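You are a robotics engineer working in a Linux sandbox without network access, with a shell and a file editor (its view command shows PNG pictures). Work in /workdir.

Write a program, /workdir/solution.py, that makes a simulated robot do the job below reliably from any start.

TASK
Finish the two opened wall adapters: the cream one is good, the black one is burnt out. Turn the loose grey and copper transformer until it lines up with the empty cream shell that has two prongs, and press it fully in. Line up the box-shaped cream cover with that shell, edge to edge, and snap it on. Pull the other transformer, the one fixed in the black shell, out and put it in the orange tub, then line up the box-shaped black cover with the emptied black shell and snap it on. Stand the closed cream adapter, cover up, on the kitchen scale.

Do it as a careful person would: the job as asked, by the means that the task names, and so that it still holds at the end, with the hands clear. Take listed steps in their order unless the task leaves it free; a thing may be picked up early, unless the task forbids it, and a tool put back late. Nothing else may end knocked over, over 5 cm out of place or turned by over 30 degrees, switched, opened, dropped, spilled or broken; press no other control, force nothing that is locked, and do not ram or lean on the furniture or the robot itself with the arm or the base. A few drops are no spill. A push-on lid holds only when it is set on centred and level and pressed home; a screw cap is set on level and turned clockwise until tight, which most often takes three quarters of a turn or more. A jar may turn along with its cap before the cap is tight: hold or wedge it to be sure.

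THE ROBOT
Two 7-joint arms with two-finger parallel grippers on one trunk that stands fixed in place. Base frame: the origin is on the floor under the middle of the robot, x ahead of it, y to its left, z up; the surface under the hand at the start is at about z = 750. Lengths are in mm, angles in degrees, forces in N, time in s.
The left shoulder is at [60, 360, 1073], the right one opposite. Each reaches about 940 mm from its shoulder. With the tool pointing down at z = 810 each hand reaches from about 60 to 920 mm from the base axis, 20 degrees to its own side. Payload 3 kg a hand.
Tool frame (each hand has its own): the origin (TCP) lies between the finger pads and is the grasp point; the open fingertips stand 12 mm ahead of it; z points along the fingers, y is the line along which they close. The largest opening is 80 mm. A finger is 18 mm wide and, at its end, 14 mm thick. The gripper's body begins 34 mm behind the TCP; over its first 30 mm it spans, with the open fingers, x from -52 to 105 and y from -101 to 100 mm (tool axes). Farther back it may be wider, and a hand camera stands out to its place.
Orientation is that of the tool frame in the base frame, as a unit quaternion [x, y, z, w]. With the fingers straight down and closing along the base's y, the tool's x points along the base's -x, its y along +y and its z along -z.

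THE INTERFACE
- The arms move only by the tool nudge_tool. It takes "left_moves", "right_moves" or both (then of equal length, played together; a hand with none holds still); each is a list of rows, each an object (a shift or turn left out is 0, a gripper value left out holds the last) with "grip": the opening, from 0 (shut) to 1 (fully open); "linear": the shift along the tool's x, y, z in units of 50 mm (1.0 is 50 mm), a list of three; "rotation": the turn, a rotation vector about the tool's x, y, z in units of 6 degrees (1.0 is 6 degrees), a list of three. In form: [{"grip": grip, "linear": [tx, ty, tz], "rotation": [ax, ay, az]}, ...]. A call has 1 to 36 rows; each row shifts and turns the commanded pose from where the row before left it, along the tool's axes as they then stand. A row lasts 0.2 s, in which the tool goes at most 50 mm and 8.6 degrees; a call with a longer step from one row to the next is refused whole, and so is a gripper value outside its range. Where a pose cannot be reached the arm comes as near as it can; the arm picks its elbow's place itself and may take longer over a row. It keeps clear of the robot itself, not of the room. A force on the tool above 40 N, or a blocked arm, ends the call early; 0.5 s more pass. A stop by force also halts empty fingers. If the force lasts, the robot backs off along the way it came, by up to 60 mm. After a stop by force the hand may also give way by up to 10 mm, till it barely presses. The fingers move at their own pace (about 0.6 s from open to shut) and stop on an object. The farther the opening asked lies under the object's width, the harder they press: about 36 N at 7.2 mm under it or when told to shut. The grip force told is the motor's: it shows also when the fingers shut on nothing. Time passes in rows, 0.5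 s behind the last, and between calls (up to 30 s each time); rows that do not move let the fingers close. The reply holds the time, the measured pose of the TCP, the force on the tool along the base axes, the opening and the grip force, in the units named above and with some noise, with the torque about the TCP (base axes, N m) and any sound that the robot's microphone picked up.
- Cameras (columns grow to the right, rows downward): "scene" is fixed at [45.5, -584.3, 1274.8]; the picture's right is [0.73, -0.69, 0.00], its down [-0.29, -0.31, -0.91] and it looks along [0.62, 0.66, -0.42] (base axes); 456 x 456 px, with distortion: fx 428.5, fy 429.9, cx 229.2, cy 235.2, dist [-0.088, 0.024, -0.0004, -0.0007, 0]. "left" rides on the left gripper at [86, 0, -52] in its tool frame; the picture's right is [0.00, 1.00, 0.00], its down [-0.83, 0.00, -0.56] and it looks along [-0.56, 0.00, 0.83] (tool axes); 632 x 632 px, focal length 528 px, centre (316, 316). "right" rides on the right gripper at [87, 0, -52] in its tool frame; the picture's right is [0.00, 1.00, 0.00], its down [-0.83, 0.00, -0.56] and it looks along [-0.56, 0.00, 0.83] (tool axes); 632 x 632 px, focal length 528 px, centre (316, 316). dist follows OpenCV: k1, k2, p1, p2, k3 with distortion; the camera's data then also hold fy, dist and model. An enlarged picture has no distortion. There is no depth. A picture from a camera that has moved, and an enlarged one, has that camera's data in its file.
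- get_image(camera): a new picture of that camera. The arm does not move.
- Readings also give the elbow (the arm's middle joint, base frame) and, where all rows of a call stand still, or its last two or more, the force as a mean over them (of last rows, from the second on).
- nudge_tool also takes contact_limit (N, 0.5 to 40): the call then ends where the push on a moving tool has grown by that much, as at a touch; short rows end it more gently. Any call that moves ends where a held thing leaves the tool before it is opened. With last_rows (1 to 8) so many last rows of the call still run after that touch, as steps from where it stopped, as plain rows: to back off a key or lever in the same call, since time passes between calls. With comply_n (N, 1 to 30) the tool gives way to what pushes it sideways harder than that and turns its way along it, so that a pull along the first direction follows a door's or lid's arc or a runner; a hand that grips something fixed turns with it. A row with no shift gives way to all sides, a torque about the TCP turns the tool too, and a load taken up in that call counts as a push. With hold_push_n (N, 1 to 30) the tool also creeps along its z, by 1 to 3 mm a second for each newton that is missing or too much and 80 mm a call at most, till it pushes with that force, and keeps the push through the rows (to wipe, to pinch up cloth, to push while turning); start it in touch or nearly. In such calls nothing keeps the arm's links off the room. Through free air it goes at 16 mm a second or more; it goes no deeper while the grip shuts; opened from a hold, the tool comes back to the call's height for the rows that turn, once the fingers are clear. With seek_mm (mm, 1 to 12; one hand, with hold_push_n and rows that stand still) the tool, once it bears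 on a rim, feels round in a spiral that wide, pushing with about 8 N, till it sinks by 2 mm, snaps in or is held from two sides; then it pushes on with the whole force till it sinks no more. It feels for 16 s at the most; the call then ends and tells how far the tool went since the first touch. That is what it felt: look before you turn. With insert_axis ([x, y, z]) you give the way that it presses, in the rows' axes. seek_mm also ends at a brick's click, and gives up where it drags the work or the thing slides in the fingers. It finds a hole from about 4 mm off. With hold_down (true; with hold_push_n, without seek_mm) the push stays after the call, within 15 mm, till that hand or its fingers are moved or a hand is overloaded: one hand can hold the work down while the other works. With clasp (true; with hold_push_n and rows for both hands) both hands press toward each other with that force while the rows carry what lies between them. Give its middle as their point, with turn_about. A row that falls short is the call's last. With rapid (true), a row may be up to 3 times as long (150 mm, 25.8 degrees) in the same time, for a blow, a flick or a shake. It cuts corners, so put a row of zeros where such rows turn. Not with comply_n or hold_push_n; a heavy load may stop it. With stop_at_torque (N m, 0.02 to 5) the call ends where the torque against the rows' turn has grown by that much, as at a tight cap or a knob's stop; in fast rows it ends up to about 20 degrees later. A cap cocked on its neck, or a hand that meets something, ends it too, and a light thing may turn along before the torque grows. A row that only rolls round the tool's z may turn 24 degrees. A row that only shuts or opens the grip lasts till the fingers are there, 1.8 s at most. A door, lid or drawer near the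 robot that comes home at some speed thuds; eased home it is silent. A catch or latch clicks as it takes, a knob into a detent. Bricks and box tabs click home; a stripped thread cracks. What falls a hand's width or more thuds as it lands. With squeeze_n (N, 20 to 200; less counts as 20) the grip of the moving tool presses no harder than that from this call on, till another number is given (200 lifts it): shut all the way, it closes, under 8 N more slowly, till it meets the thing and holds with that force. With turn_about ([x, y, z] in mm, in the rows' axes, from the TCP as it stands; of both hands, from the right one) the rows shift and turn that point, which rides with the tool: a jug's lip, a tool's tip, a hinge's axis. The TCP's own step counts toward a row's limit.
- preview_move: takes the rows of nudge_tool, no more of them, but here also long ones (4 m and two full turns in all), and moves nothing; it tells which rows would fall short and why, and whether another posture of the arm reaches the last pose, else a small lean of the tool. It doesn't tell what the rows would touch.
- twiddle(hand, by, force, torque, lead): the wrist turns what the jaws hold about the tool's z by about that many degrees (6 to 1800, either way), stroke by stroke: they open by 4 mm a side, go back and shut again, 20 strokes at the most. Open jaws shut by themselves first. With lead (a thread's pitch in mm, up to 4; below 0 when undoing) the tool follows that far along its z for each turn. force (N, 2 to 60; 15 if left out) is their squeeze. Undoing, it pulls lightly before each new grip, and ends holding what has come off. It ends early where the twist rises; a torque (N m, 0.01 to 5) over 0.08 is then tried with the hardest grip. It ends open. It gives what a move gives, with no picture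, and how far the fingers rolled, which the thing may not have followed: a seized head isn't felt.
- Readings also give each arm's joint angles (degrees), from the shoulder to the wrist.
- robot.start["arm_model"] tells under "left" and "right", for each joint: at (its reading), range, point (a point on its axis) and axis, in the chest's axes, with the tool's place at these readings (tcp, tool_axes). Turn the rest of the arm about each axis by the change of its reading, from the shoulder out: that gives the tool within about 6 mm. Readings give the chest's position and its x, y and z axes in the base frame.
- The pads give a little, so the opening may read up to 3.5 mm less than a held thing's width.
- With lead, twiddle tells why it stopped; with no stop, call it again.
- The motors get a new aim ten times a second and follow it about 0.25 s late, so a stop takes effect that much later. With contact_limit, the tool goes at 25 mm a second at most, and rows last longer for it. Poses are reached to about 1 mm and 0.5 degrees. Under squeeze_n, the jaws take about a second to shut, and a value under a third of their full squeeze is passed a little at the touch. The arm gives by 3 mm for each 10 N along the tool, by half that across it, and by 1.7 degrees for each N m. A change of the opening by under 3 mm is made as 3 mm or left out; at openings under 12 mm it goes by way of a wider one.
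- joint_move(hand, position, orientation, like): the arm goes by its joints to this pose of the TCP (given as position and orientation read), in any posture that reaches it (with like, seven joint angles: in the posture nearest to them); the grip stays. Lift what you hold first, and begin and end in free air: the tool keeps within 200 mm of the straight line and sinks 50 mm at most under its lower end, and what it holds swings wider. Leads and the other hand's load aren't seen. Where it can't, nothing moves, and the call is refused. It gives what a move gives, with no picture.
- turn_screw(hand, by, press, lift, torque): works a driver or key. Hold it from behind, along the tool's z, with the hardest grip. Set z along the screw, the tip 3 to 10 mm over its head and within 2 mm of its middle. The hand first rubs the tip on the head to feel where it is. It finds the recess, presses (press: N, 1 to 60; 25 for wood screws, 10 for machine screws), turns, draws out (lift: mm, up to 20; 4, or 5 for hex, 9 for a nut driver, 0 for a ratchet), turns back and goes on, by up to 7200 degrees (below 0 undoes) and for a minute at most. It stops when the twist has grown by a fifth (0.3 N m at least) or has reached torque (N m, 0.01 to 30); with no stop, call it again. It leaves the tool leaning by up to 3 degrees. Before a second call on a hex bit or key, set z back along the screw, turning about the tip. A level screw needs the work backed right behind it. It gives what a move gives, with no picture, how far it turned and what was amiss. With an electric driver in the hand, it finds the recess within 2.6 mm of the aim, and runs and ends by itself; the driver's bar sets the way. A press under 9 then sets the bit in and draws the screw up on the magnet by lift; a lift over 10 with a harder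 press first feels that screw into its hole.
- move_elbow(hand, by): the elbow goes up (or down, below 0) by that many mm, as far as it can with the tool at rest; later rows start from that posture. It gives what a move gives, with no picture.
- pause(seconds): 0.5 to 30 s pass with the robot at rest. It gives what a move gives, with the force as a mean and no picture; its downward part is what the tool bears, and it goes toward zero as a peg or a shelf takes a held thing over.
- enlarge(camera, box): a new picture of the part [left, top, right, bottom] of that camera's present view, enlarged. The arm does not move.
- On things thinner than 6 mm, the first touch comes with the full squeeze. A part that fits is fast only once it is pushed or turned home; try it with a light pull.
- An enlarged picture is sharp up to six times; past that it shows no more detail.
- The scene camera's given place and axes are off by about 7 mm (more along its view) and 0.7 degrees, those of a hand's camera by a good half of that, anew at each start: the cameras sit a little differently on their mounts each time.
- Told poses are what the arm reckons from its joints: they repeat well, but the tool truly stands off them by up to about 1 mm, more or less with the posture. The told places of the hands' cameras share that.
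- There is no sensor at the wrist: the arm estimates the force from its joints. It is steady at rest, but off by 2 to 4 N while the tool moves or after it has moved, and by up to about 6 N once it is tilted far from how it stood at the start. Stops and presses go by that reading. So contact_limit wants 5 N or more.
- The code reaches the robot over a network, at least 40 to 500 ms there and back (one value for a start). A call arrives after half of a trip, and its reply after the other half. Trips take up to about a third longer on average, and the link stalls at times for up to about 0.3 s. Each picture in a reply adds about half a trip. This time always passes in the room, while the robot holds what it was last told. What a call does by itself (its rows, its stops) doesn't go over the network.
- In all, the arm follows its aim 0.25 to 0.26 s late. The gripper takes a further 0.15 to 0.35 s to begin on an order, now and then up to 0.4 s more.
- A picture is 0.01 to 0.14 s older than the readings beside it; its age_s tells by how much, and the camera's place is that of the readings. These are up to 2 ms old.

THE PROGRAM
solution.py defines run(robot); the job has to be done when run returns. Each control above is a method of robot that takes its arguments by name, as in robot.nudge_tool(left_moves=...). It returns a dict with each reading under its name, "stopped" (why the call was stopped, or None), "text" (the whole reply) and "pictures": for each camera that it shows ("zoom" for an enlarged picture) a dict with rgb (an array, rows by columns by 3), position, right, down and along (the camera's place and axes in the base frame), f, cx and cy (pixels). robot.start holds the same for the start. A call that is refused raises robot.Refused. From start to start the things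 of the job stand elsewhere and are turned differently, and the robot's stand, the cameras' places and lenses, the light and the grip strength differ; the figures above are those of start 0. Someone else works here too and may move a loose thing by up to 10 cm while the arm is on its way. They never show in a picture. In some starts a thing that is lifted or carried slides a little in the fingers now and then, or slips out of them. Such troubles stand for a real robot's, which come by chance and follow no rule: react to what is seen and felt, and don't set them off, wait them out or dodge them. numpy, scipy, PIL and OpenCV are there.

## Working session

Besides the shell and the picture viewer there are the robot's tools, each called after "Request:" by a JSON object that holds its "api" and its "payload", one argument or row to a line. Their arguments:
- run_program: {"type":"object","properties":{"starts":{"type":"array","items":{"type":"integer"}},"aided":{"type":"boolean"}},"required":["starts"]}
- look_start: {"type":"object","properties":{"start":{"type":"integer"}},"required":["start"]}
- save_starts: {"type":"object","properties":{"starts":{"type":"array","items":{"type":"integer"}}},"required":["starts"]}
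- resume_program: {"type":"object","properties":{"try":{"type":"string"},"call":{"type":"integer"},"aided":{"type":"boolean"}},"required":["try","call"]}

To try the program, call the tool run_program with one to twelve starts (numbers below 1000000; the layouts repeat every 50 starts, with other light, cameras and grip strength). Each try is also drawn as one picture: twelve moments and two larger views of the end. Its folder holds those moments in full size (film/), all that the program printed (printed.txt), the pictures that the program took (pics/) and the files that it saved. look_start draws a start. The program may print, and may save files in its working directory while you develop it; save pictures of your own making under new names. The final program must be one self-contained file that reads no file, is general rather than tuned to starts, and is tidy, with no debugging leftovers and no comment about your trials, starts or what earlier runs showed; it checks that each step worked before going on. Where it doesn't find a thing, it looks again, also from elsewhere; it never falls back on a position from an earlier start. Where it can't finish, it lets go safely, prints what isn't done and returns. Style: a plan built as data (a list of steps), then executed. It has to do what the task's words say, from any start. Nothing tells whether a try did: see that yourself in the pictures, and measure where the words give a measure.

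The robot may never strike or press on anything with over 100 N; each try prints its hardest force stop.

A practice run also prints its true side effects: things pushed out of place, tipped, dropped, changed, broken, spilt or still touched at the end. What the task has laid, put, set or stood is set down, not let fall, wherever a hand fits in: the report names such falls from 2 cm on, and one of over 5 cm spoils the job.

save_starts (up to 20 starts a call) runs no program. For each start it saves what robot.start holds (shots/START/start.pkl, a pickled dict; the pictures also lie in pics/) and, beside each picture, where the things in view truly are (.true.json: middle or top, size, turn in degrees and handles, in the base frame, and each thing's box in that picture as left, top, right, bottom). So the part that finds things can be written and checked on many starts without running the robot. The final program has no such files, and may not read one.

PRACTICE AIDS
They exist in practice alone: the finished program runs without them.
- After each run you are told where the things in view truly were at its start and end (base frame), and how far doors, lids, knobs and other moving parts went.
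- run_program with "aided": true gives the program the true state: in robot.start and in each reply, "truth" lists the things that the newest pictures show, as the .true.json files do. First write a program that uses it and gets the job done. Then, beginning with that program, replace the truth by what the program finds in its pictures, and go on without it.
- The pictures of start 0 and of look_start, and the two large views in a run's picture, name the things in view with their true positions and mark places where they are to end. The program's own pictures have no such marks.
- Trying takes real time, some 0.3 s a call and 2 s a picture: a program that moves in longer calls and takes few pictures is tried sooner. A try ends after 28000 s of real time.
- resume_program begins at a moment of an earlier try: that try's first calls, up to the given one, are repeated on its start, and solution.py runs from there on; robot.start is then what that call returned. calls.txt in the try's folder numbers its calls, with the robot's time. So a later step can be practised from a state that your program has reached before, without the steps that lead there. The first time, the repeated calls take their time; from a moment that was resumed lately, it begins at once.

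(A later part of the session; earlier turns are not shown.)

```bash
cd /workdir; ls; ls src runs | head -80; cat src/a_geometry.py src/b_shapes.py
```

```text
__pycache__
ba.pkl
ba.py
devlib.py
geo.py
lay.py
mode.txt
mont.py
my
pics
runs
shots
solution.py
src
start0
t1.py
t2.py
t3.py
vis.py
vt.py
runs:
003_start0
004_start0
005_start0
006_start0
007_start0
008_start1
008_start13
008_start20
008_start3
008_start5
008_start9
009_start20
009_start3
009_start5
010_start1
010_start101
010_start51
011_start51
012_start51
013_start12
013_start16
013_start26
013_start33
013_start39
013_start6
014_start16
015_start10
015_start21
015_start22
015_start38

src:
a_geometry.py
b_shapes.py
c_vision.py
"""Finish two opened wall adapters with a two-armed robot.

The job is the list PLAN at the end of this file. Things are found by fitting solid models to
the hand cameras' pictures, and every grasp and every set-down begins with a fresh look.
Lengths are in mm, angles in degrees, forces in N. Poses are 4 x 4 matrices in the base frame.
"""
import functools
import itertools
from dataclasses import dataclass, field

import cv2
import numpy as np
from scipy.optimize import least_squares
from scipy.spatial import ConvexHull
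from scipy.spatial.transform import Rotation

TABLE = 750.0


class Trouble(Exception):
    """An action did not work out; it may be tried again."""


# ---------------------------------------------------------------------------------------- poses

def shift(x=0.0, y=0.0, z=0.0):
    pose = np.eye(4)
    pose[:3, 3] = x, y, z
    return pose


def turn(x=0.0, y=0.0, z=0.0):
    """The pose of a rotation vector."""
    pose = np.eye(4)
    pose[:3, :3] = cv2.Rodrigues(np.radians([x, y, z]).astype(float))[0]
    return pose


def twist(values):
    return shift(*values[:3]) @ turn(*values[3:])


def invert(pose):
    return np.linalg.inv(pose)


def transform(pose, points):
    return points @ pose[:3, :3].T + pose[:3, 3]


def rotation_vector(pose):
    return Rotation.from_matrix(pose[:3, :3]).as_rotvec(degrees=True)


def heading(pose):
    """The turn about the vertical, read from the pose's y axis."""
    return np.degrees(np.arctan2(-pose[0, 1], pose[1, 1]))


def lean(pose):
    return np.degrees(np.arccos(np.clip(pose[2, 2], -1, 1)))


def apart(a, b):
    """The distance and the angle between two poses."""
    return np.linalg.norm(a[:3, 3] - b[:3, 3]), np.linalg.norm(rotation_vector(invert(a) @ b))


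def within(a, b, distance, angle):
    d, t = apart(a, b)
    return d <= distance and t <= angle


def pointing_down(yaw=0.0, tilt=0.0):
    """Fingers down. At yaw 0 the camera is on the robot's side; a positive tilt raises it."""
    return turn(z=yaw) @ turn(y=180 + tilt)


# --------------------------------------------------------------------------------------- shapes

MAT = (56, 47, 40)
CREAM = (205, 175, 138)
BLACK = (35, 32, 29)


class Solid:
    """A convex piece of one colour. The edges of traced pieces are looked for in pictures.

    A piece with a depth stands for the mouth of a hollow that reaches down that far.
    """

    def __init__(self, corners, colour=(0, 0, 0), traced=True, depth=0.0):
        self.corners = np.array(corners, float)
        self.colour = np.array(colour, float)
        self.traced, self.depth = traced, depth
        self.hull = ConvexHull(self.corners)
        self.planes = np.unique(self.hull.equations.round(5), axis=0)

    def edge_pieces(self, length):
        """Short pieces of the edges: middle, half length as a vector, the two faces' normals."""
        normals = self.hull.equations[:, :3]
        for face, (vertices, neighbours) in enumerate(zip(self.hull.simplices, self.hull.neighbors)):
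            for k, other in enumerate(neighbours):
                a, b = self.corners[np.delete(vertices, k)]
                size = np.linalg.norm(b - a)
                if other > face and size > 1.3 and normals[face] @ normals[other] < 0.9999:
                    count = int(np.ceil(size / length))
                    for i in range(count):
                        yield (a + (b - a) * (i + 0.5) / count, (b - a) / count / 2,
                               normals[face], normals[other])


class Shape:
    """A thing's model. Its origin is the middle of its underside; it is gripped along its x."""

    def __init__(self, solids, piece=5.0):
        self.solids = solids
        self.corners = np.vstack([s.corners for s in solids])
        self.low, self.high = self.corners.min(0), self.corners.max(0)
        self.edges = np.array([e for s in solids if s.traced for e in s.edge_pieces(piece)])

    def joined(self, other, pose):
        """This shape with another one fixed to it at a pose in this one's frame."""
        return Shape(self.solids + [Solid(transform(pose, s.corners), s.colour, s.traced, s.depth)
                                    for s in other.solids])


def box(x, y, z, colour=(0, 0, 0), **options):
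    return Solid(list(itertools.product(x, y, z)), colour, **options)


def rounded(levels, colour, centre=(0, 0), **options):
    """A piece with rounded corners; each level is (z, half width, half length, corner radius)."""
    arc = np.radians([0, 30, 60, 90])
    return Solid([(centre[0] + sx * (hx - r + r * np.cos(a)), centre[1] + sy * (hy - r + r * np.sin(a)), z)
                  for z, hx, hy, r in levels for a in arc for sx in (-1, 1) for sy in (-1, 1)],
                 colour, **options)


def patch(hx, hy, r, z, colour, **options):
    """A mark on a level face."""
    return rounded([(z - 0.2, hx, hy, r), (z, hx, hy, r)], colour, traced=False, **options)


def wire(a, b, z, colour):
    return Solid([(x + dx, y + dy, h) for x, y in (a, b) for dx in (-0.6, 0.6) for dy in (-0.6, 0.6)
                  for h in (z, z + 1.2)], colour, traced=False)


def transformer_shape():
    flange, red = (200, 170, 132), (135, 48, 35)
    return Shape([
        box((-10.6, 10.6), (-23.1, 23.1), (0, 37.9), (90, 77, 66)),
        box((-22.1, 22.1), (-16.2, 16.2), (31.8, 33), flange),
        box((-22, 22), (-16, 16), (5, 6.2), (130, 105, 80), traced=False),
        rounded([(z, 20.5, 14.5, 6) for z in (6.2, 31.8)], (205, 115, 62), traced=False),
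        box((-19, 19), (23.3, 24.8), (5, 31), (110, 74, 42), traced=False),
        box((4, 13), (24.8, 34), (15, 24), (42, 52, 82), traced=False),
        wire((-18, 11.5), (-13, 4.5), 33, red), wire((-13, 0), (-18, -11.5), 33, red),
        wire((18, 11.5), (13, 0), 33, (165, 120, 40)), wire((13, -4.5), (18, -11.5), 33, (50, 52, 72))])


def shell_shape(colour, inside):
    prongs = [box((-47, -30), (y - 0.8, y + 0.8), (8, 14.2), (128, 112, 95)) for y in (5.65, 18.35)]
    return Shape([
        rounded([(0, 29, 39, 3.3), (2.3, 31, 41, 5.3), (21.5, 31, 41, 5.3)], colour),
        patch(28, 38, 3.5, 21.55, inside),
        box((-3.5, 3.5), (40, 47), (8, 15), colour, traced=False), *prongs])


def cover_shape(colour, label, ink):
    lines = [box((-17.8, 17.8), (y - h, y + h), (30, 30.1), ink)
             for y, h in ((-4.37, 1.95), (-13.16, 1.55), (-22, 1.7))]
    return Shape([
        rounded([(0, 31, 41, 5.7), (26, 29.3, 39.4, 5.7), (29, 27.9, 38, 4.7), (30, 26, 36, 2.7)], colour),
        box((-22.1, 22.1), (-29.2, 1), (29.9, 30.05), label), *lines])


TRANSFORMER = transformer_shape()
CREAM_SHELL = shell_shape(CREAM, (170, 145, 110))
BLACK_SHELL = shell_shape(BLACK, (27, 24, 22))
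CREAM_COVER = cover_shape(CREAM, (195, 168, 132), (150, 126, 98))
BLACK_COVER = cover_shape(BLACK, (50, 45, 41), (97, 86, 74))
TUB = Shape([rounded([(0, 77, 94, 10), (60, 82.5, 100, 12)], (105, 48, 32), traced=False),
             rounded([(z, 87.5, 105, 16) for z in (60, 65)], (150, 75, 50)),
             patch(80, 97.5, 10, 65.05, (120, 55, 37), depth=60)], piece=14)
SCALE = Shape([rounded([(0, 83, 108, 18), (16, 85, 110, 20), (18, 83.5, 108.5, 19)], (205, 188, 175)),
               patch(29, 13, 0.5, 18.05, (150, 145, 115), centre=(0, -86)),
               patch(9, 9, 8.9, 18.05, (80, 70, 64), centre=(55, -86))], piece=14)

TRANSFORMER_SEAT = shift(z=3)   # in a shell's frame
COVER_SEAT = shift(z=22)
TUB_FLOOR = 5.0
SCALE_PAN = shift(0, 18, 18)


def gripper_boxes(opening):
    """The gripper as boxes in the tool frame, (x range, y range, z range) each; fingers first."""
    gap = opening / 2
    finger = [((-9, 9), (gap, gap + 14), (-6, 12)), ((-10, 10), (gap + 2, gap + 24), (-23, -5)),
              ((-10, 10), (gap + 10, gap + 28), (-35, -21))]
    fingers = [(x, (s * y[0], s * y[1]), z) for s in (-1, 1) for x, y, z in finger]
    return fingers + [((-19, 19), (-101, 101), (-60, -34)), ((-27, 27), (-101, 101), (-92, -60)),
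                      ((-31, 31), (-90, 90), (-108, -92)), ((-44, 44), (-44, 44), (-250, -108)),
                      ((-52, -30), (-16, 16), (-85, -45)), ((30, 85), (-6, 6), (-92, -66)),
                      ((76, 108), (-13, 13), (-80, -48))]


def box_frame(ranges):
    """Points along the edges of a box."""
    lines = [np.linspace(a, b, int(abs(b - a) / 7) + 2) for a, b in ranges]
    return np.vstack([list(itertools.product(*[lines[k] if k == along else ranges[k] for k in range(3)]))
                      for along in range(3)])


@functools.cache
def gripper_frame(opening):
    return np.vstack([box_frame(ranges) for ranges in gripper_boxes(opening)])


def cast(origin, rays, placed):
    """Follow rays into placed shapes: the depth, colour and index of what each ray meets."""
    depth = np.full(len(rays), np.inf)
    colour = np.tile(np.array(MAT, float), (len(rays), 1))
    owner = np.full(len(rays), -1)
    for index, (shape, pose) in enumerate(placed):
        start, local = transform(invert(pose), origin), rays @ pose[:3, :3]
        to_middle = (shape.low + shape.high) / 2 - start
        miss = np.linalg.norm(np.cross(local, to_middle), axis=1) / np.linalg.norm(local, axis=1)
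        near = np.flatnonzero(miss < np.linalg.norm(shape.high - shape.low) / 2)
        for solid in shape.solids if len(near) else ():
            slope = local[near] @ solid.planes[:, :3].T + 1e-12
            reach = -(solid.planes[:, :3] @ start + solid.planes[:, 3]) / slope
            entries = np.where(slope < 0, reach, -np.inf)
            entry = entries.max(1)
            hit = (entry > 0) & (entry < np.where(slope > 0, reach, np.inf).min(1)) & (entry < depth[near])
            upward = solid.planes[entries[hit].argmax(1), :3] @ pose[2, :3]
            depth[near[hit]], owner[near[hit]] = entry[hit], index
            colour[near[hit]] = solid.colour * (0.58 + 0.42 * upward[:, None])
    return depth, colour, owner
```

```bash
cd /workdir; cat src/c_vision.py; cat vt.py; cat t3.py
```

```text
# --------------------------------------------------------------------------------------- vision

ON_TABLE = (0, 1, 5)     # freedoms of a standing thing: along x and y, and about z
IN_FINGERS = (1, 2, 3)   # freedoms of a held thing: along y and z, and about x
ALL_FREEDOMS = tuple(range(6))
HUE = 2.5


class View:
    """One picture of a hand camera."""

    def __init__(self, picture, tool, opening, mount):
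        self.rgb = np.asarray(picture["rgb"], np.float32)
        self.focal = picture["f"]
        self.centre = np.array([picture["cx"], picture["cy"]]) - 0.5
        self.told = np.eye(4)
        self.told[:3] = np.column_stack([picture[k] for k in ("right", "down", "along", "position")])
        self.tool, self.opening = tool, opening
        self.remount(mount)

    def remount(self, mount):
        """Apply the correction of the camera's told place, and mark what the fingers hide."""
        self.camera = self.told @ mount
        self.origin = self.camera[:3, 3]
        self.open_view = np.ones(self.rgb.shape[:2], np.float32)
        for ranges in gripper_boxes(self.opening)[:6]:
            corners = transform(self.tool, np.array(list(itertools.product(*ranges)), float))
            cv2.fillConvexPoly(self.open_view, cv2.convexHull(self.project(corners).astype(np.int32)), 0)
        self.open_view = cv2.erode(self.open_view, np.ones((21, 21)))

    def project(self, points, camera=None):
        camera = self.camera if camera is None else camera
        local = (points - camera[:3, 3]) @ camera[:3, :3]
        return self.centre + self.focal * local[..., :2] / np.maximum(local[..., 2:], 1.0)

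    def rays(self, pixels):
        """Rays scaled so that a distance along them is the depth in the picture."""
        return np.column_stack([(pixels - self.centre) / self.focal, np.ones(len(pixels))]) @ self.camera[:3, :3].T

    def depth(self, points):
        return (points - self.origin) @ self.camera[:3, 2]

    def sample(self, pixels, image=None):
        image = self.rgb if image is None else image
        grid = np.clip(pixels, -9, 9999).astype(np.float32).reshape(pixels.shape[0], -1, 2)
        values = cv2.remap(image, grid, None, cv2.INTER_LINEAR)
        return values.reshape(pixels.shape[:-1] + image.shape[2:])

    def sees(self, pixels):
        return self.sample(pixels, self.open_view) > 0.99

    def plan_view(self, xs, ys, z, cell):
        """The level plane at height z seen from above (rows along y), and where it is seen."""
        pixels = self.project(np.stack([*np.meshgrid(xs, ys), np.full((len(ys), len(xs)), z)], -1))
        blur = 0.4 * cell * self.focal / max(self.origin[2] - z, 80)
        return self.sample(pixels, cv2.GaussianBlur(self.rgb, (0, 0), blur)), self.sees(pixels)

    def covered(self, z, cell):
        """Grid lines over the part of the plane at height z that the picture shows well."""
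        rays = self.rays(np.array(list(itertools.product(np.linspace(0, self.rgb.shape[0], 5), repeat=2))))
        drop = self.origin[2] - z
        spots = self.origin[:2] + rays[:, :2] * (drop / np.maximum(-rays[:, 2:], 0.45))
        return [np.arange(a, b, cell) for a, b in zip(spots.min(0), spots.max(0))]


def stepped(pose, freedoms, values):
    """A pose moved in its own axes along some of its six freedoms."""
    full = np.zeros(6)
    full[list(freedoms)] = values
    return pose @ twist(full)


class Outline:
    """The edges that a placed shape should show, and the picture's contrast across each of them."""

    def __init__(self, view, shape, pose, others, reach):
        self.view, self.pose = view, pose
        middle, half, first, second = shape.edges.transpose(1, 0, 2)
        toward = transform(invert(pose), view.origin) - middle
        faces = np.stack([(first * toward).sum(1) > 0, (second * toward).sum(1) > 0])
        keep = (faces[0] != faces[1]) | (faces[0] & ((first * second).sum(1) < 0.3))
        middle, half = middle[keep], half[keep]
        points = transform(pose, middle)
        pixels = view.project(points)
        along = view.project(transform(pose, middle + half)) - pixels
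        length = np.linalg.norm(along, axis=1) + 1e-6
        across = along[:, ::-1] * [1, -1] / length[:, None]
        probes = np.vstack([pixels + 0.7 * across, pixels - 0.7 * across])
        depth, colour, owner = cast(view.origin, view.rays(probes), [(shape, pose), *others])
        depth, colour, owner = depth.reshape(2, -1), colour.reshape(2, -1, 3), owner.reshape(2, -1)
        step = colour[0] - colour[1]
        contrast = np.linalg.norm(step, axis=1) / np.linalg.norm(colour.mean(0), axis=1)
        keep = ((depth.min(0) > view.depth(points) - 4) & (owner == 0).any(0) & (contrast > 0.25)
                & (length > 1) & view.sees(pixels + along) & view.sees(pixels - along))
        self.points, self.pixels, self.across = middle[keep], pixels[keep], across[keep]
        self.length = 2 * np.linalg.norm(half[keep], axis=1)
        if keep.sum() < 8:
            raise Trouble("too little of the thing is in view")
        self.scale = view.focal / np.median(view.depth(points[keep]))
        span = int(max(reach * self.scale, 3)) + 3
        self.offsets = np.arange(-span, span + 1)
        grid = (self.pixels[:, None, None] + self.offsets[:, None, None] * self.across[:, None, None]
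                + np.linspace(-0.8, 0.8, 7)[:, None] * along[keep][:, None, None])
        unit = np.abs(step[keep]) / np.abs(step[keep]).sum(1, keepdims=True)
        profile = np.einsum("nsc,nc->ns", view.sample(grid).mean(2), unit).astype(np.float32)
        slope = np.gradient(cv2.GaussianBlur(profile, (7, 1), 0.9), axis=1) * np.sign(step[keep].sum(1))[:, None]
        level = profile[:, span - 3:span + 4].mean(1, keepdims=True) + 10
        self.response = slope / level / (0.25 * contrast[keep][:, None])

    def misfit(self, pose, camera=None):
        """How far across its edge each point moves, in pixels, with another pose or camera."""
        return ((self.view.project(transform(pose, self.points), camera) - self.pixels) * self.across).sum(1)

    def best_on_grid(self, freedoms, ranges):
        """The pose, out of a grid along three freedoms, whose edges meet the most contrast."""
        moves = np.array([self.misfit(stepped(self.pose, freedoms, step)) for step in np.eye(3)])
        grid = np.array(list(itertools.product(*[np.linspace(-r, r, 15) for r in ranges])))
        width = 2 * int(0.5 * self.scale * ranges[0] / 7) + 1
        support = cv2.dilate(np.tanh(2 * self.response).astype(np.float32), np.ones((1, width)))
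        columns = np.clip(np.rint(grid @ moves).astype(int) - self.offsets[0], 0, len(self.offsets) - 1)
        total = support[np.arange(len(self.points)), columns] @ self.length / self.length.sum()
        total -= 0.02 * ((grid / ranges) ** 2).sum(1)
        return stepped(self.pose, freedoms, grid[total.argmax()])

    def peaks(self):
        """Where across each edge the picture has its step, and how far to trust that."""
        inner = self.response[:, 3:-3]
        column = (inner * (1 - 0.3 * (self.offsets[3:-3] / self.offsets[-4]) ** 2)).argmax(1) + 3
        a, b, c = (self.response[np.arange(len(column)), column + k] for k in (-1, 0, 1))
        is_peak = (b >= a) & (b >= c) & (b > 0.1)
        offset = self.offsets[column] + np.where(is_peak, 0.5 * (a - c) / np.minimum(a - 2 * b + c, -1e-6), 0)
        return offset, is_peak * np.tanh(2 * b) * self.length / self.length.max()

    def refined(self, freedoms):
        """The best fitting pose, and the share of the edges that it finds in the picture."""
        offset, trust = self.peaks()
        moves = np.array([self.misfit(stepped(self.pose, freedoms, 0.1 * s)) * 10 for s in np.eye(len(freedoms))]).T
        step = np.zeros(len(freedoms))
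        for softness in (3.0, 2.0, 1.2, 0.8, 0.8):
            weight = trust / (1 + ((moves @ step - offset) / softness) ** 2)
            step = np.linalg.solve(moves.T @ (weight[:, None] * moves) + 0.5 * np.eye(len(step)),
                                   moves.T @ (weight * offset))
        found = (np.abs(moves @ step - offset) < max(1.0, 0.5 * self.scale)) & (trust > 0)
        return stepped(self.pose, freedoms, step), self.length @ found / self.length.sum()


def fit(view, shape, pose, others, coarse=ON_TABLE, fine=ON_TABLE, ranges=(6.0, 6.0, 7.0)):
    """Draw a roughly known pose onto the picture's edges; gives it and the share of edges found."""
    size = np.abs(shape.corners[:, :2]).max()
    outline = Outline(view, shape, pose, others, ranges[0] + size * np.radians(ranges[2]))
    pose = outline.best_on_grid(coarse, np.array(ranges))
    for reach in (1.6, 1.0, 0.8):
        pose, share = Outline(view, shape, pose, others, reach).refined(fine)
    return pose, share


def tones(rgb):
    """Colours on a logarithmic scale, with their hue brought out."""
    logs = np.log(np.asarray(rgb, np.float32) + 12)
    grey = logs.mean(-1, keepdims=True)
    return grey + HUE * (logs - grey)


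def likeness(view, shape, pose, others):
    """How well the picture's colours follow the placed shape's (up to 1), and the share in view."""
    hull = cv2.convexHull(view.project(transform(pose, shape.corners)).astype(np.float32))
    pitch = max(np.sqrt(cv2.contourArea(hull) / 3000), 1.0)
    low, high = hull[:, 0].min(0) - 6 * pitch, hull[:, 0].max(0) + 6 * pitch
    pixels = np.stack(np.meshgrid(*[np.arange(a, b, pitch) for a, b in zip(low, high)]), -1)
    _, colour, owner = cast(view.origin, view.rays(pixels.reshape(-1, 2)), [(shape, pose), *others])
    own = (owner == 0).reshape(pixels.shape[:2])
    seen = view.sees(pixels)
    near = (cv2.dilate(own.astype(np.uint8), np.ones((9, 9))) > 0) & seen
    if (own & seen).sum() < 100:
        return 0.0, 0.0
    shown = view.sample(pixels, cv2.GaussianBlur(view.rgb, (0, 0), 0.4 * pitch))
    drawn = colour.reshape(shown.shape)
    a, b = (tones(cv2.GaussianBlur(image.astype(np.float32), (0, 0), 0.7))[near] for image in (drawn, shown))
    a, b = a - a.mean(0), b - b.mean(0)
    gain = np.sqrt((b * b).sum() / (a * a).sum())
    match = (a * b).sum() / np.sqrt((a * a).sum() * (b * b).sum() + 1e-9)
    return match * min(1.0, 1.8 * gain, 2.2 / gain), (own & seen).sum() * pitch ** 2 / cv2.contourArea(hull)


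def candidates(view, shape, resting, count):
    """Poses at which a resting shape, shifted and turned on the table, resembles the picture."""
    resting = shift(*-resting[:2, 3]) @ resting
    corners = transform(resting, shape.corners)
    top = corners[:, 2].max() - 3
    cell = (np.linalg.norm(corners[:, :2], axis=1).max() + 3) / 24
    axis = np.arange(-48.5, 49) * cell / 2
    above = np.array([0, 0, 5000.0])
    spots = np.stack([*np.meshgrid(axis, axis), np.full((98, 98), top)], -1)
    drawn = cast(above, spots.reshape(-1, 3) - above, [(shape, resting)])[1].reshape(98, 98, 3).astype(np.float32)
    drawn = tones(cv2.GaussianBlur(cv2.resize(drawn, (49, 49), interpolation=cv2.INTER_AREA), (0, 0), 0.6))
    xs, ys = view.covered(top, cell)
    shown, seen = view.plan_view(xs, ys, top, cell)
    shown = tones(np.where(seen[..., None], shown, np.percentile(shown[seen], 35, axis=0)))
    disc = (np.hypot(*np.mgrid[-24:25, -24:25]) <= 24).astype(np.float32)
    mean = cv2.filter2D(shown, -1, disc / disc.sum())
    spread = np.sqrt((cv2.filter2D(shown * shown, -1, disc / disc.sum()) - mean * mean).sum(2) + 0.02)
    padded = cv2.copyMakeBorder(shown, 24, 24, 24, 24, cv2.BORDER_REFLECT_101)
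    yaws, scores = np.arange(0, 360, 10), []
    for yaw in yaws:
        pattern = cv2.warpAffine(drawn, cv2.getRotationMatrix2D((24, 24), -float(yaw), 1), (49, 49),
                                 borderMode=cv2.BORDER_REPLICATE)
        pattern = (pattern - pattern[disc > 0].mean(0)) * disc[..., None]
        scores.append(cv2.matchTemplate(padded, pattern / np.linalg.norm(pattern), cv2.TM_CCORR))
    best, which = np.max(scores, 0) / spread / np.sqrt(disc.sum()), np.argmax(scores, 0)
    for _ in range(count):
        row, column = np.unravel_index(best.argmax(), best.shape)
        if best[row, column] < 0.25:
            return
        yield shift(xs[column], ys[row]) @ turn(z=yaws[which[row, column]]) @ resting
        cv2.circle(best, (int(column), int(row)), 14, 0, -1)


# offline helpers
import pickle,glob,time,sys
exec(''.join(open(f).read() for f in sorted(glob.glob('/workdir/src/[abc]_*.py'))))
def loadview(f,mount=None):
    d=pickle.load(open(f,'rb')); p,R=d['pose']; T=np.eye(4); T[:3,:3]=R; T[:3,3]=p
    d.setdefault('last',{'left_position':p*0,'right_gripper_width':80})
    h='left' if np.allclose(d['last']['left_position'],p,atol=.5) else 'right'
    v=View(d['pic'],T,d['last'][h+'_gripper_width'],np.eye(4) if mount is None else mount); v.truth=d['truth']; v.h=h
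    return v
def truths(truth):
    o=[]
    for x in truth or []:
        c=np.array(x.get('centre',x.get('top',[0,0,0])),float); n=x['name']
        if n=='adapter transformer': o.append(('T',shift(*c)@turn(z=x['yaw'])@shift(3,-8,-19)))
        if n=='wall adapter': o.append(('S',shift(*c)@turn(z=x['yaw'])@shift(8,-6.5,-11)))
        if n=='adapter cover': o.append(('C',shift(*c)@turn(z=x['yaw'])@shift(0,0,-15)))
        if n=='copper tub': o.append(('tub',shift(*c)@turn(z=x['yaw'])@shift(0,0,-32)))
        if n=='kitchen scale': o.append(('scale',shift(*c)@turn(z=x['yaw'])@shift(0,0,-9)))
    return o
def overlay(v,items,crop=True,size=600,gain=1.,text=''):
    k=4; im=cv2.resize(np.clip(v.rgb[:,:,::-1]*gain,0,255).astype(np.uint8),None,fx=k,fy=k,interpolation=cv2.INTER_CUBIC); U=[]
    im[cv2.resize(v.open_view,None,fx=k,fy=k)<.5,0]+=40
    for shape,pose,others in items:
        try: o=Outline(v,shape,pose,others,1.)
        except Trouble: continue
        off,tr=o.peaks(); U.append(o.pixels)
        for p,a,f,t in zip(o.pixels,o.across,off,tr):
            q=(p+.5)*k; d=a[::-1]*[1,-1]*8
            cv2.line(im,tuple((q-d).astype(int)),tuple((q+d).astype(int)),(0,255,0) if t>0 and abs(f)<max(1,.5*o.scale) else (0,0,255),2)
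    if crop and U:
        U=np.vstack(U)*k; c=(U.min(0)+U.max(0))/2; r=(U.max(0)-U.min(0)).max()*.62
        im=cv2.getRectSubPix(im,(int(2*r),int(2*r)),(float(c[0]),float(c[1])))
    im=cv2.resize(im,(size,size),interpolation=cv2.INTER_AREA); cv2.putText(im,text,(4,16),0,.5,(0,255,255),1)
    return im
def sheet(ims,c=4,f='my/m.png'):
    ims=list(ims)
    while len(ims)%c: ims.append(ims[0]*0)
    cv2.imwrite(f,np.vstack([np.hstack(ims[i:i+c]) for i in range(0,len(ims),c)]))
from vt import *
import vt
vt.HUE=float(sys.argv[1])
BA=TRANSFORMER.joined(BLACK_SHELL,invert(TRANSFORMER_SEAT))
SH=dict(T=TRANSFORMER,BA=BA,S=CREAM_SHELL,C=CREAM_COVER,BC=BLACK_COVER,tub=TUB,scale=SCALE)
out={}; t0=time.time()
for d in sorted(glob.glob('runs/01[35]_start*')):
    V=[loadview(f'{d}/{n}.pkl') for n in ('ov0r','ov1r','ov0l','ov1l')]
    tr=sum([truths(v.truth) for v in V],[])
    def tp(n):
        f=dict(T=lambda k,p:k=='T' and p[2,3]<752,BA=lambda k,p:k=='T' and p[2,3]>752,S=lambda k,p:k=='S' and p[1,3]<10,C=lambda k,p:k=='C' and p[1,3]<0,BC=lambda k,p:k=='C' and p[1,3]>0).get(n,lambda k,p:k==n)
        return [p for k,p in tr if f(k,p)][0]
    for n,sh in SH.items():
        T=tp(n); res=[]
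        for vi,v in enumerate(V):
            for ci,p in enumerate(candidates(v,sh,shift(z=TABLE-sh.low[2]),3)):
                for fl in (0,180):
                    try: q,share=fit(v,sh,p@turn(z=fl),[])
                    except Trouble: continue
                    lk,vis=likeness(v,sh,q,[]); dd,aa=apart(q,T)
                    res.append((lk,share,vis,'ok' if dd<20 and aa<8 else 'flip' if dd<20 and aa>172 else 'bad',vi,ci))
        g=lambda k:max([r for r in res if r[3]==k and r[2]>.5],key=lambda r:r[0]+.3*r[1],default=(0,0,0,'',-1,-1))
        out.setdefault(n,[]).append(' '.join('%.2f/%.2f'%g(k)[:2] for k in ('ok','flip','bad'))+' v%.1f c%d'%(g('ok')[2],g('ok')[5]))
for n in out: print(n,' | '.join(out[n]))
print(time.time()-t0)
```

```bash
cd /workdir; cat devlib.py; cat solution.py; cat lay.py; python lay.py
```

```text
import numpy as np, cv2, pickle
from scipy.spatial.transform import Rotation as Rot
DOWN=np.diag([-1.,1.,-1.])
def rz(d): return Rot.from_euler('z',d,degrees=True).as_matrix()
def ry(d): return Rot.from_euler('y',d,degrees=True).as_matrix()
def rx(d): return Rot.from_euler('x',d,degrees=True).as_matrix()
def G(yaw,tilt=0): return rz(yaw)@ry(tilt)@DOWN   # tilt>0: camera side goes up
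CAM_P=np.array([86.5,0,-52.]); CAM_A=np.array([-.56,0,.828]); CAM_A/=np.linalg.norm(CAM_A)
SIDE={'left':-1,'right':1}
def az(h,p): return np.degrees(np.arctan2(p[1]+360*SIDE[h],p[0]-60))
def extra(r):
    return [l[:150] for l in r['text'].split('\n') if not l.startswith(('left_','right_','time','chest')) and 'joints allow' not in l and 'so far' not in l] or ''
class Bot:
    def __init__(s,robot):
        s.r=robot; s.last=robot.start; s.n=0
        s.cmd={h:s.pose(h) for h in SIDE}
    def pose(s,h):
        return np.array(s.last[h+'_position'],float),Rot.from_quat(s.last[h+'_orientation']).as_matrix()
    def angles(s,h):
        p,R=s.pose(h)
        yaw=np.degrees(np.arctan2(-R[0,1],R[1,1])); M=rz(-yaw)@R@DOWN
        tilt=np.degrees(np.arctan2(M[0,2],M[0,0]))
        guess=az(h,p)-SIDE[h]*s.last[h+'_joint angles'][6]
        return yaw+360*np.round((guess-yaw)/360),tilt
    def path(s,h,p,yaw=None,tilt=None,step=40,rstep=7.5,grip=None,n=None):
        p0,R0=s.cmd[h]; y0,t0=s.angles(h); p=np.array(p,float)
        yaw=y0 if yaw is None else yaw; tilt=t0 if tilt is None else tilt
        n=n or max(1,int(np.ceil(max(np.linalg.norm(p-p0)/step,np.hypot(yaw-y0,tilt-t0)/rstep))))
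        rows=[]; R=R0
        for i in range(1,n+1):
            R1=G(y0+(yaw-y0)*i/n,t0+(tilt-t0)*i/n)
            row={'linear':(R.T@(p-p0)/n/50).tolist(),'rotation':(Rot.from_matrix(R.T@R1).as_rotvec(degrees=True)/6).tolist()}
            if grip is not None: row['grip']=grip
            rows.append(row); R=R1
        return rows,G(yaw,tilt)
    def call(s,name,**kw):
        s.last=getattr(s.r,name)(**kw); s.n+=1
        return s.last
    def move(s,h,p,yaw=None,tilt=None,step=40,rstep=7.5,grip=None,verbose=True,**kw):
        rows,R=s.path(h,p,yaw,tilt,step,rstep,grip)
        for i in range(0,len(rows),36):
            r=s.call('nudge_tool',**{h+'_moves':rows[i:i+36]},**kw)
            if r['stopped']: break
        p1,R1=s.pose(h)
        s.cmd[h]=(p1,R1) if r['stopped'] or 'out of reach' in r['text'] else (np.array(p,float),R)
        if verbose: print(s.n,'mv',h[0],np.round(p),'e',np.round(p1-p,1),round(Rot.from_matrix(R1@R.T).magnitude()*57.3,1),'F',r[h+'_wrist_force'],'w',r[h+'_gripper_width'],'elb',round(r[h+'_elbow'][2]),extra(r))
        return r
    def grip(s,h,g,**kw):
        r=s.call('nudge_tool',**{h+'_moves':[{'grip':g}]},**kw)
        print(s.n,'grip',h,g,r[h+'_gripper_width'],r[h+'_gripper_force'],'F',r[h+'_wrist_force'],extra(r))
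        return r
    def view(s,h,target,dist,yaw,tilt,**kw):
        p=np.array(target,float)-G(yaw,tilt)@(CAM_P+CAM_A*dist)
        return s.move(h,p,yaw,tilt,**kw)
    def pic(s,h,name=None):
        r=s.r.get_image(camera=h); s.n+=1
        if name: pickle.dump(dict(pic=r['pictures'][h],truth=r.get('truth'),pose=s.pose(h) if h!='scene' else None,last={k:v for k,v in s.last.items() if k!='pictures'}),open(name+'.pkl','wb'))
        return r
def T(r,near=None):
    o=[]
    for x in r.get('truth') or []:
        c=x.get('centre',x.get('top'))
        if 'adapter' in x['name'] and (near is None or np.hypot(c[0]-near[0],c[1]-near[1])<60): o.append('%s %s y%s t%s'%(x['name'].replace('adapter','').strip(),[int(a) for a in c],x.get('yaw'),x.get('tilt')))
    print('     ',' | '.join(o))
def tru(r,name,near):
    xs=[x for x in r['truth'] if x['name']==name]
    x=min(xs,key=lambda x:np.linalg.norm(np.array(x.get('centre',x.get('top')))[:2]-near[:2]))
    off={'adapter transformer':[-2,6.5,0],'wall adapter':[-8,6.5,0]}.get(name,[0,0,0])
    return np.array(x.get('centre',x.get('top')))-rz(x['yaw'])@off,x['yaw']
def creep(b,h,d=-1.,n=12,fmax=28):
    for i in range(n):
        p,R=b.cmd[h]; b.cmd[h]=(p+[0,0,d],R)
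        r=b.call('nudge_tool',**{h+'_moves':[{'linear':(R.T@np.array([0,0,d])/50).tolist()}]+[{}]*2}); print('   ',r[h+'_position'],r[h+'_wrist_force'],r[h+'_wrist_torque'],r[h+'_gripper_width'],extra(r))
        if abs(r[h+'_wrist_force'][2])>fmax or r['stopped']: break
import sys; sys.path.insert(0,'/workdir')
from devlib import *
def run(robot):
    b=Bot(robot)
    allt=[]
    for k,(x,y,t) in enumerate([(400,250,30),(560,220,15)]):
        for h in SIDE:
            p=np.array([x,-SIDE[h]*y,1200.])-G(0,t)@CAM_P
            r=b.move(h,p,0,t,verbose=False)
        for h in SIDE: allt+=b.pic(h,'ov%d%s'%(k,h[0]))['truth']
    allt+=robot.start['truth']
    def get(n,f=lambda x:True): return [np.array(x.get('centre',x.get('top')),float) for x in allt if x['name']==n and f(x)][0]
    bt=get('adapter transformer',lambda x:x['centre'][2]>770)
    jobs={'right':[('T',get('adapter transformer',lambda x:x['centre'][2]<770)),('S',get('cream adapter shell')),('C',get('adapter cover',lambda x:x['centre'][1]<0))],
          'left':[('BT',bt),('BC',get('adapter cover',lambda x:x['centre'][1]>0))]}
    for h in ('right','left'):
        o='left' if h=='right' else 'right'
        b.move(o,[400,-SIDE[o]*480,1050],0,0,verbose=False)
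        for n,c in jobs[h]:
            c=c.copy(); c[2]=775
            for i,(rho,t,d) in enumerate([(-70,0,170),(-10,25,200),(50,-10,230),(110,10,170),(170,34,180)][::1 if n in 'T C BT' .split() else -1]):
                r=b.view(h,c,d,az(h,c)+SIDE[h]*rho,t,verbose=False)
                if r['stopped']: print(n,i,extra(r))
                b.pic(h,'%s_%d'%(n,i))
import json,pickle,sys
import numpy as np
for s in range(40):
    d=pickle.load(open(f'shots/{s}/start.pkl','rb'))
    t=[]
    for c in ['scene','left','right']:
        for x in json.load(open(f'shots/{s}/pics/000_{c}.true.json'))['things']:
            x.pop('box',None)
            if x not in t: t.append(x)
    def g(n,f=lambda x:True):
        r=[x for x in t if x['name']==n and f(x)]
        return r
    def fm(x):
        c=x.get('centre',x.get('top')); return '(%4d %4d %4d)'%(c[0],c[1],x['yaw'])
    o=[]
    for nm,r in [('T',g('adapter transformer',lambda x:x['centre'][2]<770)),('S',g('cream adapter shell')),('BT',g('adapter transformer',lambda x:x['centre'][2]>770)),('C',sorted(g('adapter cover'),key=lambda x:x['centre'][1])),('tub',g('copper tub')),('sc',g('kitchen scale pan'))]:
        o.append(nm+''.join(fm(x) for x in r))
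    print(s,' '.join(o))
0 T( 555 -201  115) S( 477  -69  -89) BT( 608   23  -90) C( 620 -370  -90)( 600  170  -90) tub( 830  260  -88) sc( 838   50  -90)
1 T( 461 -262    6) S( 660 -116   17) BT( 608   73  -90) C( 620 -320  -90)( 600  220  -90) tub( 830  310  -88) sc( 838  100  -90)
2 T( 494   26   61) S( 723 -378 -178) BT( 608   23  -90) C( 620 -370  -90)( 600  170  -90) tub( 830  260  -88) sc( 838   50  -90)
3 T( 438 -120 -154) S( 692 -280    3) BT( 558   73  -90) C( 570 -320  -90)( 550  220  -90) tub( 780  310  -88) sc( 788  100  -90)
4 T( 567 -129 -101) S( 429 -200  -97) BT( 558   73  -90) C( 570 -320  -90)( 550  220  -90) tub( 728  298  -94) sc( 788  100  -90)
5 T( 737 -241 -165) S( 524 -165   55) BT( 608  123  -90) C( 620 -270  -90)( 600  270  -90) tub( 830  360  -88) sc( 838  150  -90)
6 T( 791 -183  112) S( 482 -150   18) BT( 608  123  -90) C( 620 -270  -90)( 600  270  -90) tub( 831  333   90) sc( 838  150  -90)
7 T( 666 -282  -22) S( 441  -75   89) BT( 558   73  -90) C( 570 -320  -90)( 550  220  -90) tub( 780  310  -88) sc( 788  100  -90)
8 T( 467  -93   66) S( 639 -335  180) BT( 458   23  -90) C( 470 -370  -90)( 450  170  -90) tub( 680  260  -88) sc( 688   50  -90)
9 T( 445  -20  157) S( 750 -390 -100) BT( 608   23  -90) C( 620 -370  -90)( 600  170  -90) tub( 830  260  -88) sc( 838   50  -90)
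10 T( 570  -69 -112) S( 380  -40  -55) BT( 508   73  -90) C( 520 -320  -90)( 500  220  -90) tub( 730  310  -88) sc( 738  100  -90)
11 T( 468  -84 -136) S( 631 -226  -55) BT( 608   23  -90) C( 620 -370  -90)( 600  170  -90) tub( 830  260  -88) sc( 838   50  -90)
12 T( 578 -234  -31) S( 537 -491  172) BT( 558   23  -90) C( 570 -370  -90)( 550  170  -90) tub( 780  260  -88) sc( 788   50  -90)
13 T( 470 -178   90) S( 712 -256   38) BT( 558  123  -90) C( 570 -270  -90)( 550  270  -90) tub( 780  360  -88) sc( 788  150  -90)
14 T( 451    6 -154) S( 567  -21  174) BT( 558  123  -90) C( 570 -270  -90)( 550  270  -90) tub( 780  360  -88) sc( 788  150  -90)
15 T( 642 -276 -119) S( 480 -350  174) BT( 608   23  -90) C( 620 -370  -90)( 600  170  -90) tub( 830  260  -88) sc( 838   50  -90)
16 T( 253 -213  -80) S( 312  -77   11) BT( 408   73  -90) C( 420 -320  -90)( 400  220  -90) tub( 630  310  -88) sc( 638  100  -90)
17 T( 667  -64   -4) S( 478 -113   50) BT( 608   23  -90) C( 620 -370  -90)( 600  170  -90) tub( 830  260  -88) sc( 838   50  -90)
18 T( 592  -17  -98) S( 531 -373  148) BT( 608  123  -90) C( 620 -270  -90)( 600  270  -90) tub( 830  360  -88) sc( 838  150  -90)
19 T( 429   65  -74) S( 696 -342  -40) BT( 558   73  -90) C( 570 -320  -90)( 550  220  -90) tub( 780  310  -88) sc( 788  100  -90)
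20 T( 480 -311   56) S( 720 -268 -159) BT( 608   73  -90) C( 620 -320  -90)( 600  220  -90) tub( 830  310  -88) sc( 838  100  -90)
21 T( 580  -91   40) S( 451 -233   18) BT( 558   73  -90) C( 570 -320  -90)( 550  220  -90) tub( 780  310  -88) sc( 788  100  -90)
22 T( 556 -231   71) S( 421 -163  139) BT( 558   73  -90) C( 570 -320  -90)( 550  220  -90) tub( 780  310  -88) sc( 788  100  -90)
23 T( 628 -238  -47) S( 485 -307  143) BT( 608   73  -90) C( 620 -320  -90)( 600  220  -90) tub( 830  310  -88) sc( 838  100  -90)
24 T( 681  -50   86) S( 513 -129   82) BT( 608   73  -90) C( 620 -320  -90)( 600  220  -90) tub( 830  310  -88) sc( 838  100  -90)
25 T( 726 -228   38) S( 469 -187  120) BT( 608  123  -90) C( 620 -270  -90)( 600  270  -90) tub( 830  360  -88) sc( 838  150  -90)
26 T( 360  -49    3) S( 466 -210   22) BT( 408   73  -90) C( 420 -320  -90)( 400  220  -90) tub( 854  410 -179) sc( 638  100  -90)
27 T( 507 -228  145) S( 516  -59  168) BT( 608  123  -90) C( 620 -270  -90)( 600  270  -90) tub( 830  360  -88) sc( 838  150  -90)
28 T( 675  -53   14) S( 595 -377 -169) BT( 608  123  -90) C( 620 -270  -90)( 600  270  -90) tub( 830  360  -88) sc( 838  150  -90)
29 T( 583  -23  115) S( 437 -100 -144) BT( 558  123  -90) C( 570 -270  -90)( 550  270  -90) tub( 780  360  -88) sc( 788  150  -90)
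30 T( 453  -54 -115) S( 577 -184 -174) BT( 608   73  -90) C( 620 -320  -90)( 600  220  -90) tub( 830  310  -88) sc( 838  100  -90)
31 T( 546  -77 -124) S( 473 -269  138) BT( 608   73  -90) C( 620 -320  -90)( 600  220  -90) tub( 830  310  -88) sc( 838  100  -90)
32 T( 628 -147   -3) S( 695 -397    6) BT( 558   23  -90) C( 570 -370  -90)( 550  170  -90) tub( 740  241  -97) sc( 788   50  -90)
33 T( 479  -17   60) S( 499 -361  151) BT( 608   23  -90) C( 620 -370  -90)( 600  170  -90) tub( 614  322 -177) sc( 838   50  -90)
34 T( 589 -215   44) S( 411  -90  -33) BT( 458  123  -90) C( 470 -270  -90)( 450  270  -90) tub( 680  360  -88) sc( 688  150  -90)
35 T( 551  -96  -99) S( 500 -254   85) BT( 608   73  -90) C( 620 -320  -90)( 600  220  -90) tub( 830  310  -88) sc( 838  100  -90)
36 T( 591 -222 -130) S( 689 -263  -94) BT( 558   73  -90) C( 570 -320  -90)( 550  220  -90) tub( 780  310  -88) sc( 788  100  -90)
37 T( 561  -75 -157) S( 457 -218  -89) BT( 608   73  -90) C( 620 -320  -90)( 600  220  -90) tub( 830  310  -88) sc( 838  100  -90)
38 T( 427  -37   96) S( 547  -54    8) BT( 558   73  -90) C( 570 -320  -90)( 550  220  -90) tub( 780  310  -88) sc( 788  100  -90)
39 T( 492 -149 -168) S( 371 -223   13) BT( 458  123  -90) C( 470 -270  -90)( 450  270  -90) tub( 612  338   93) sc( 688  150  -90)
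```

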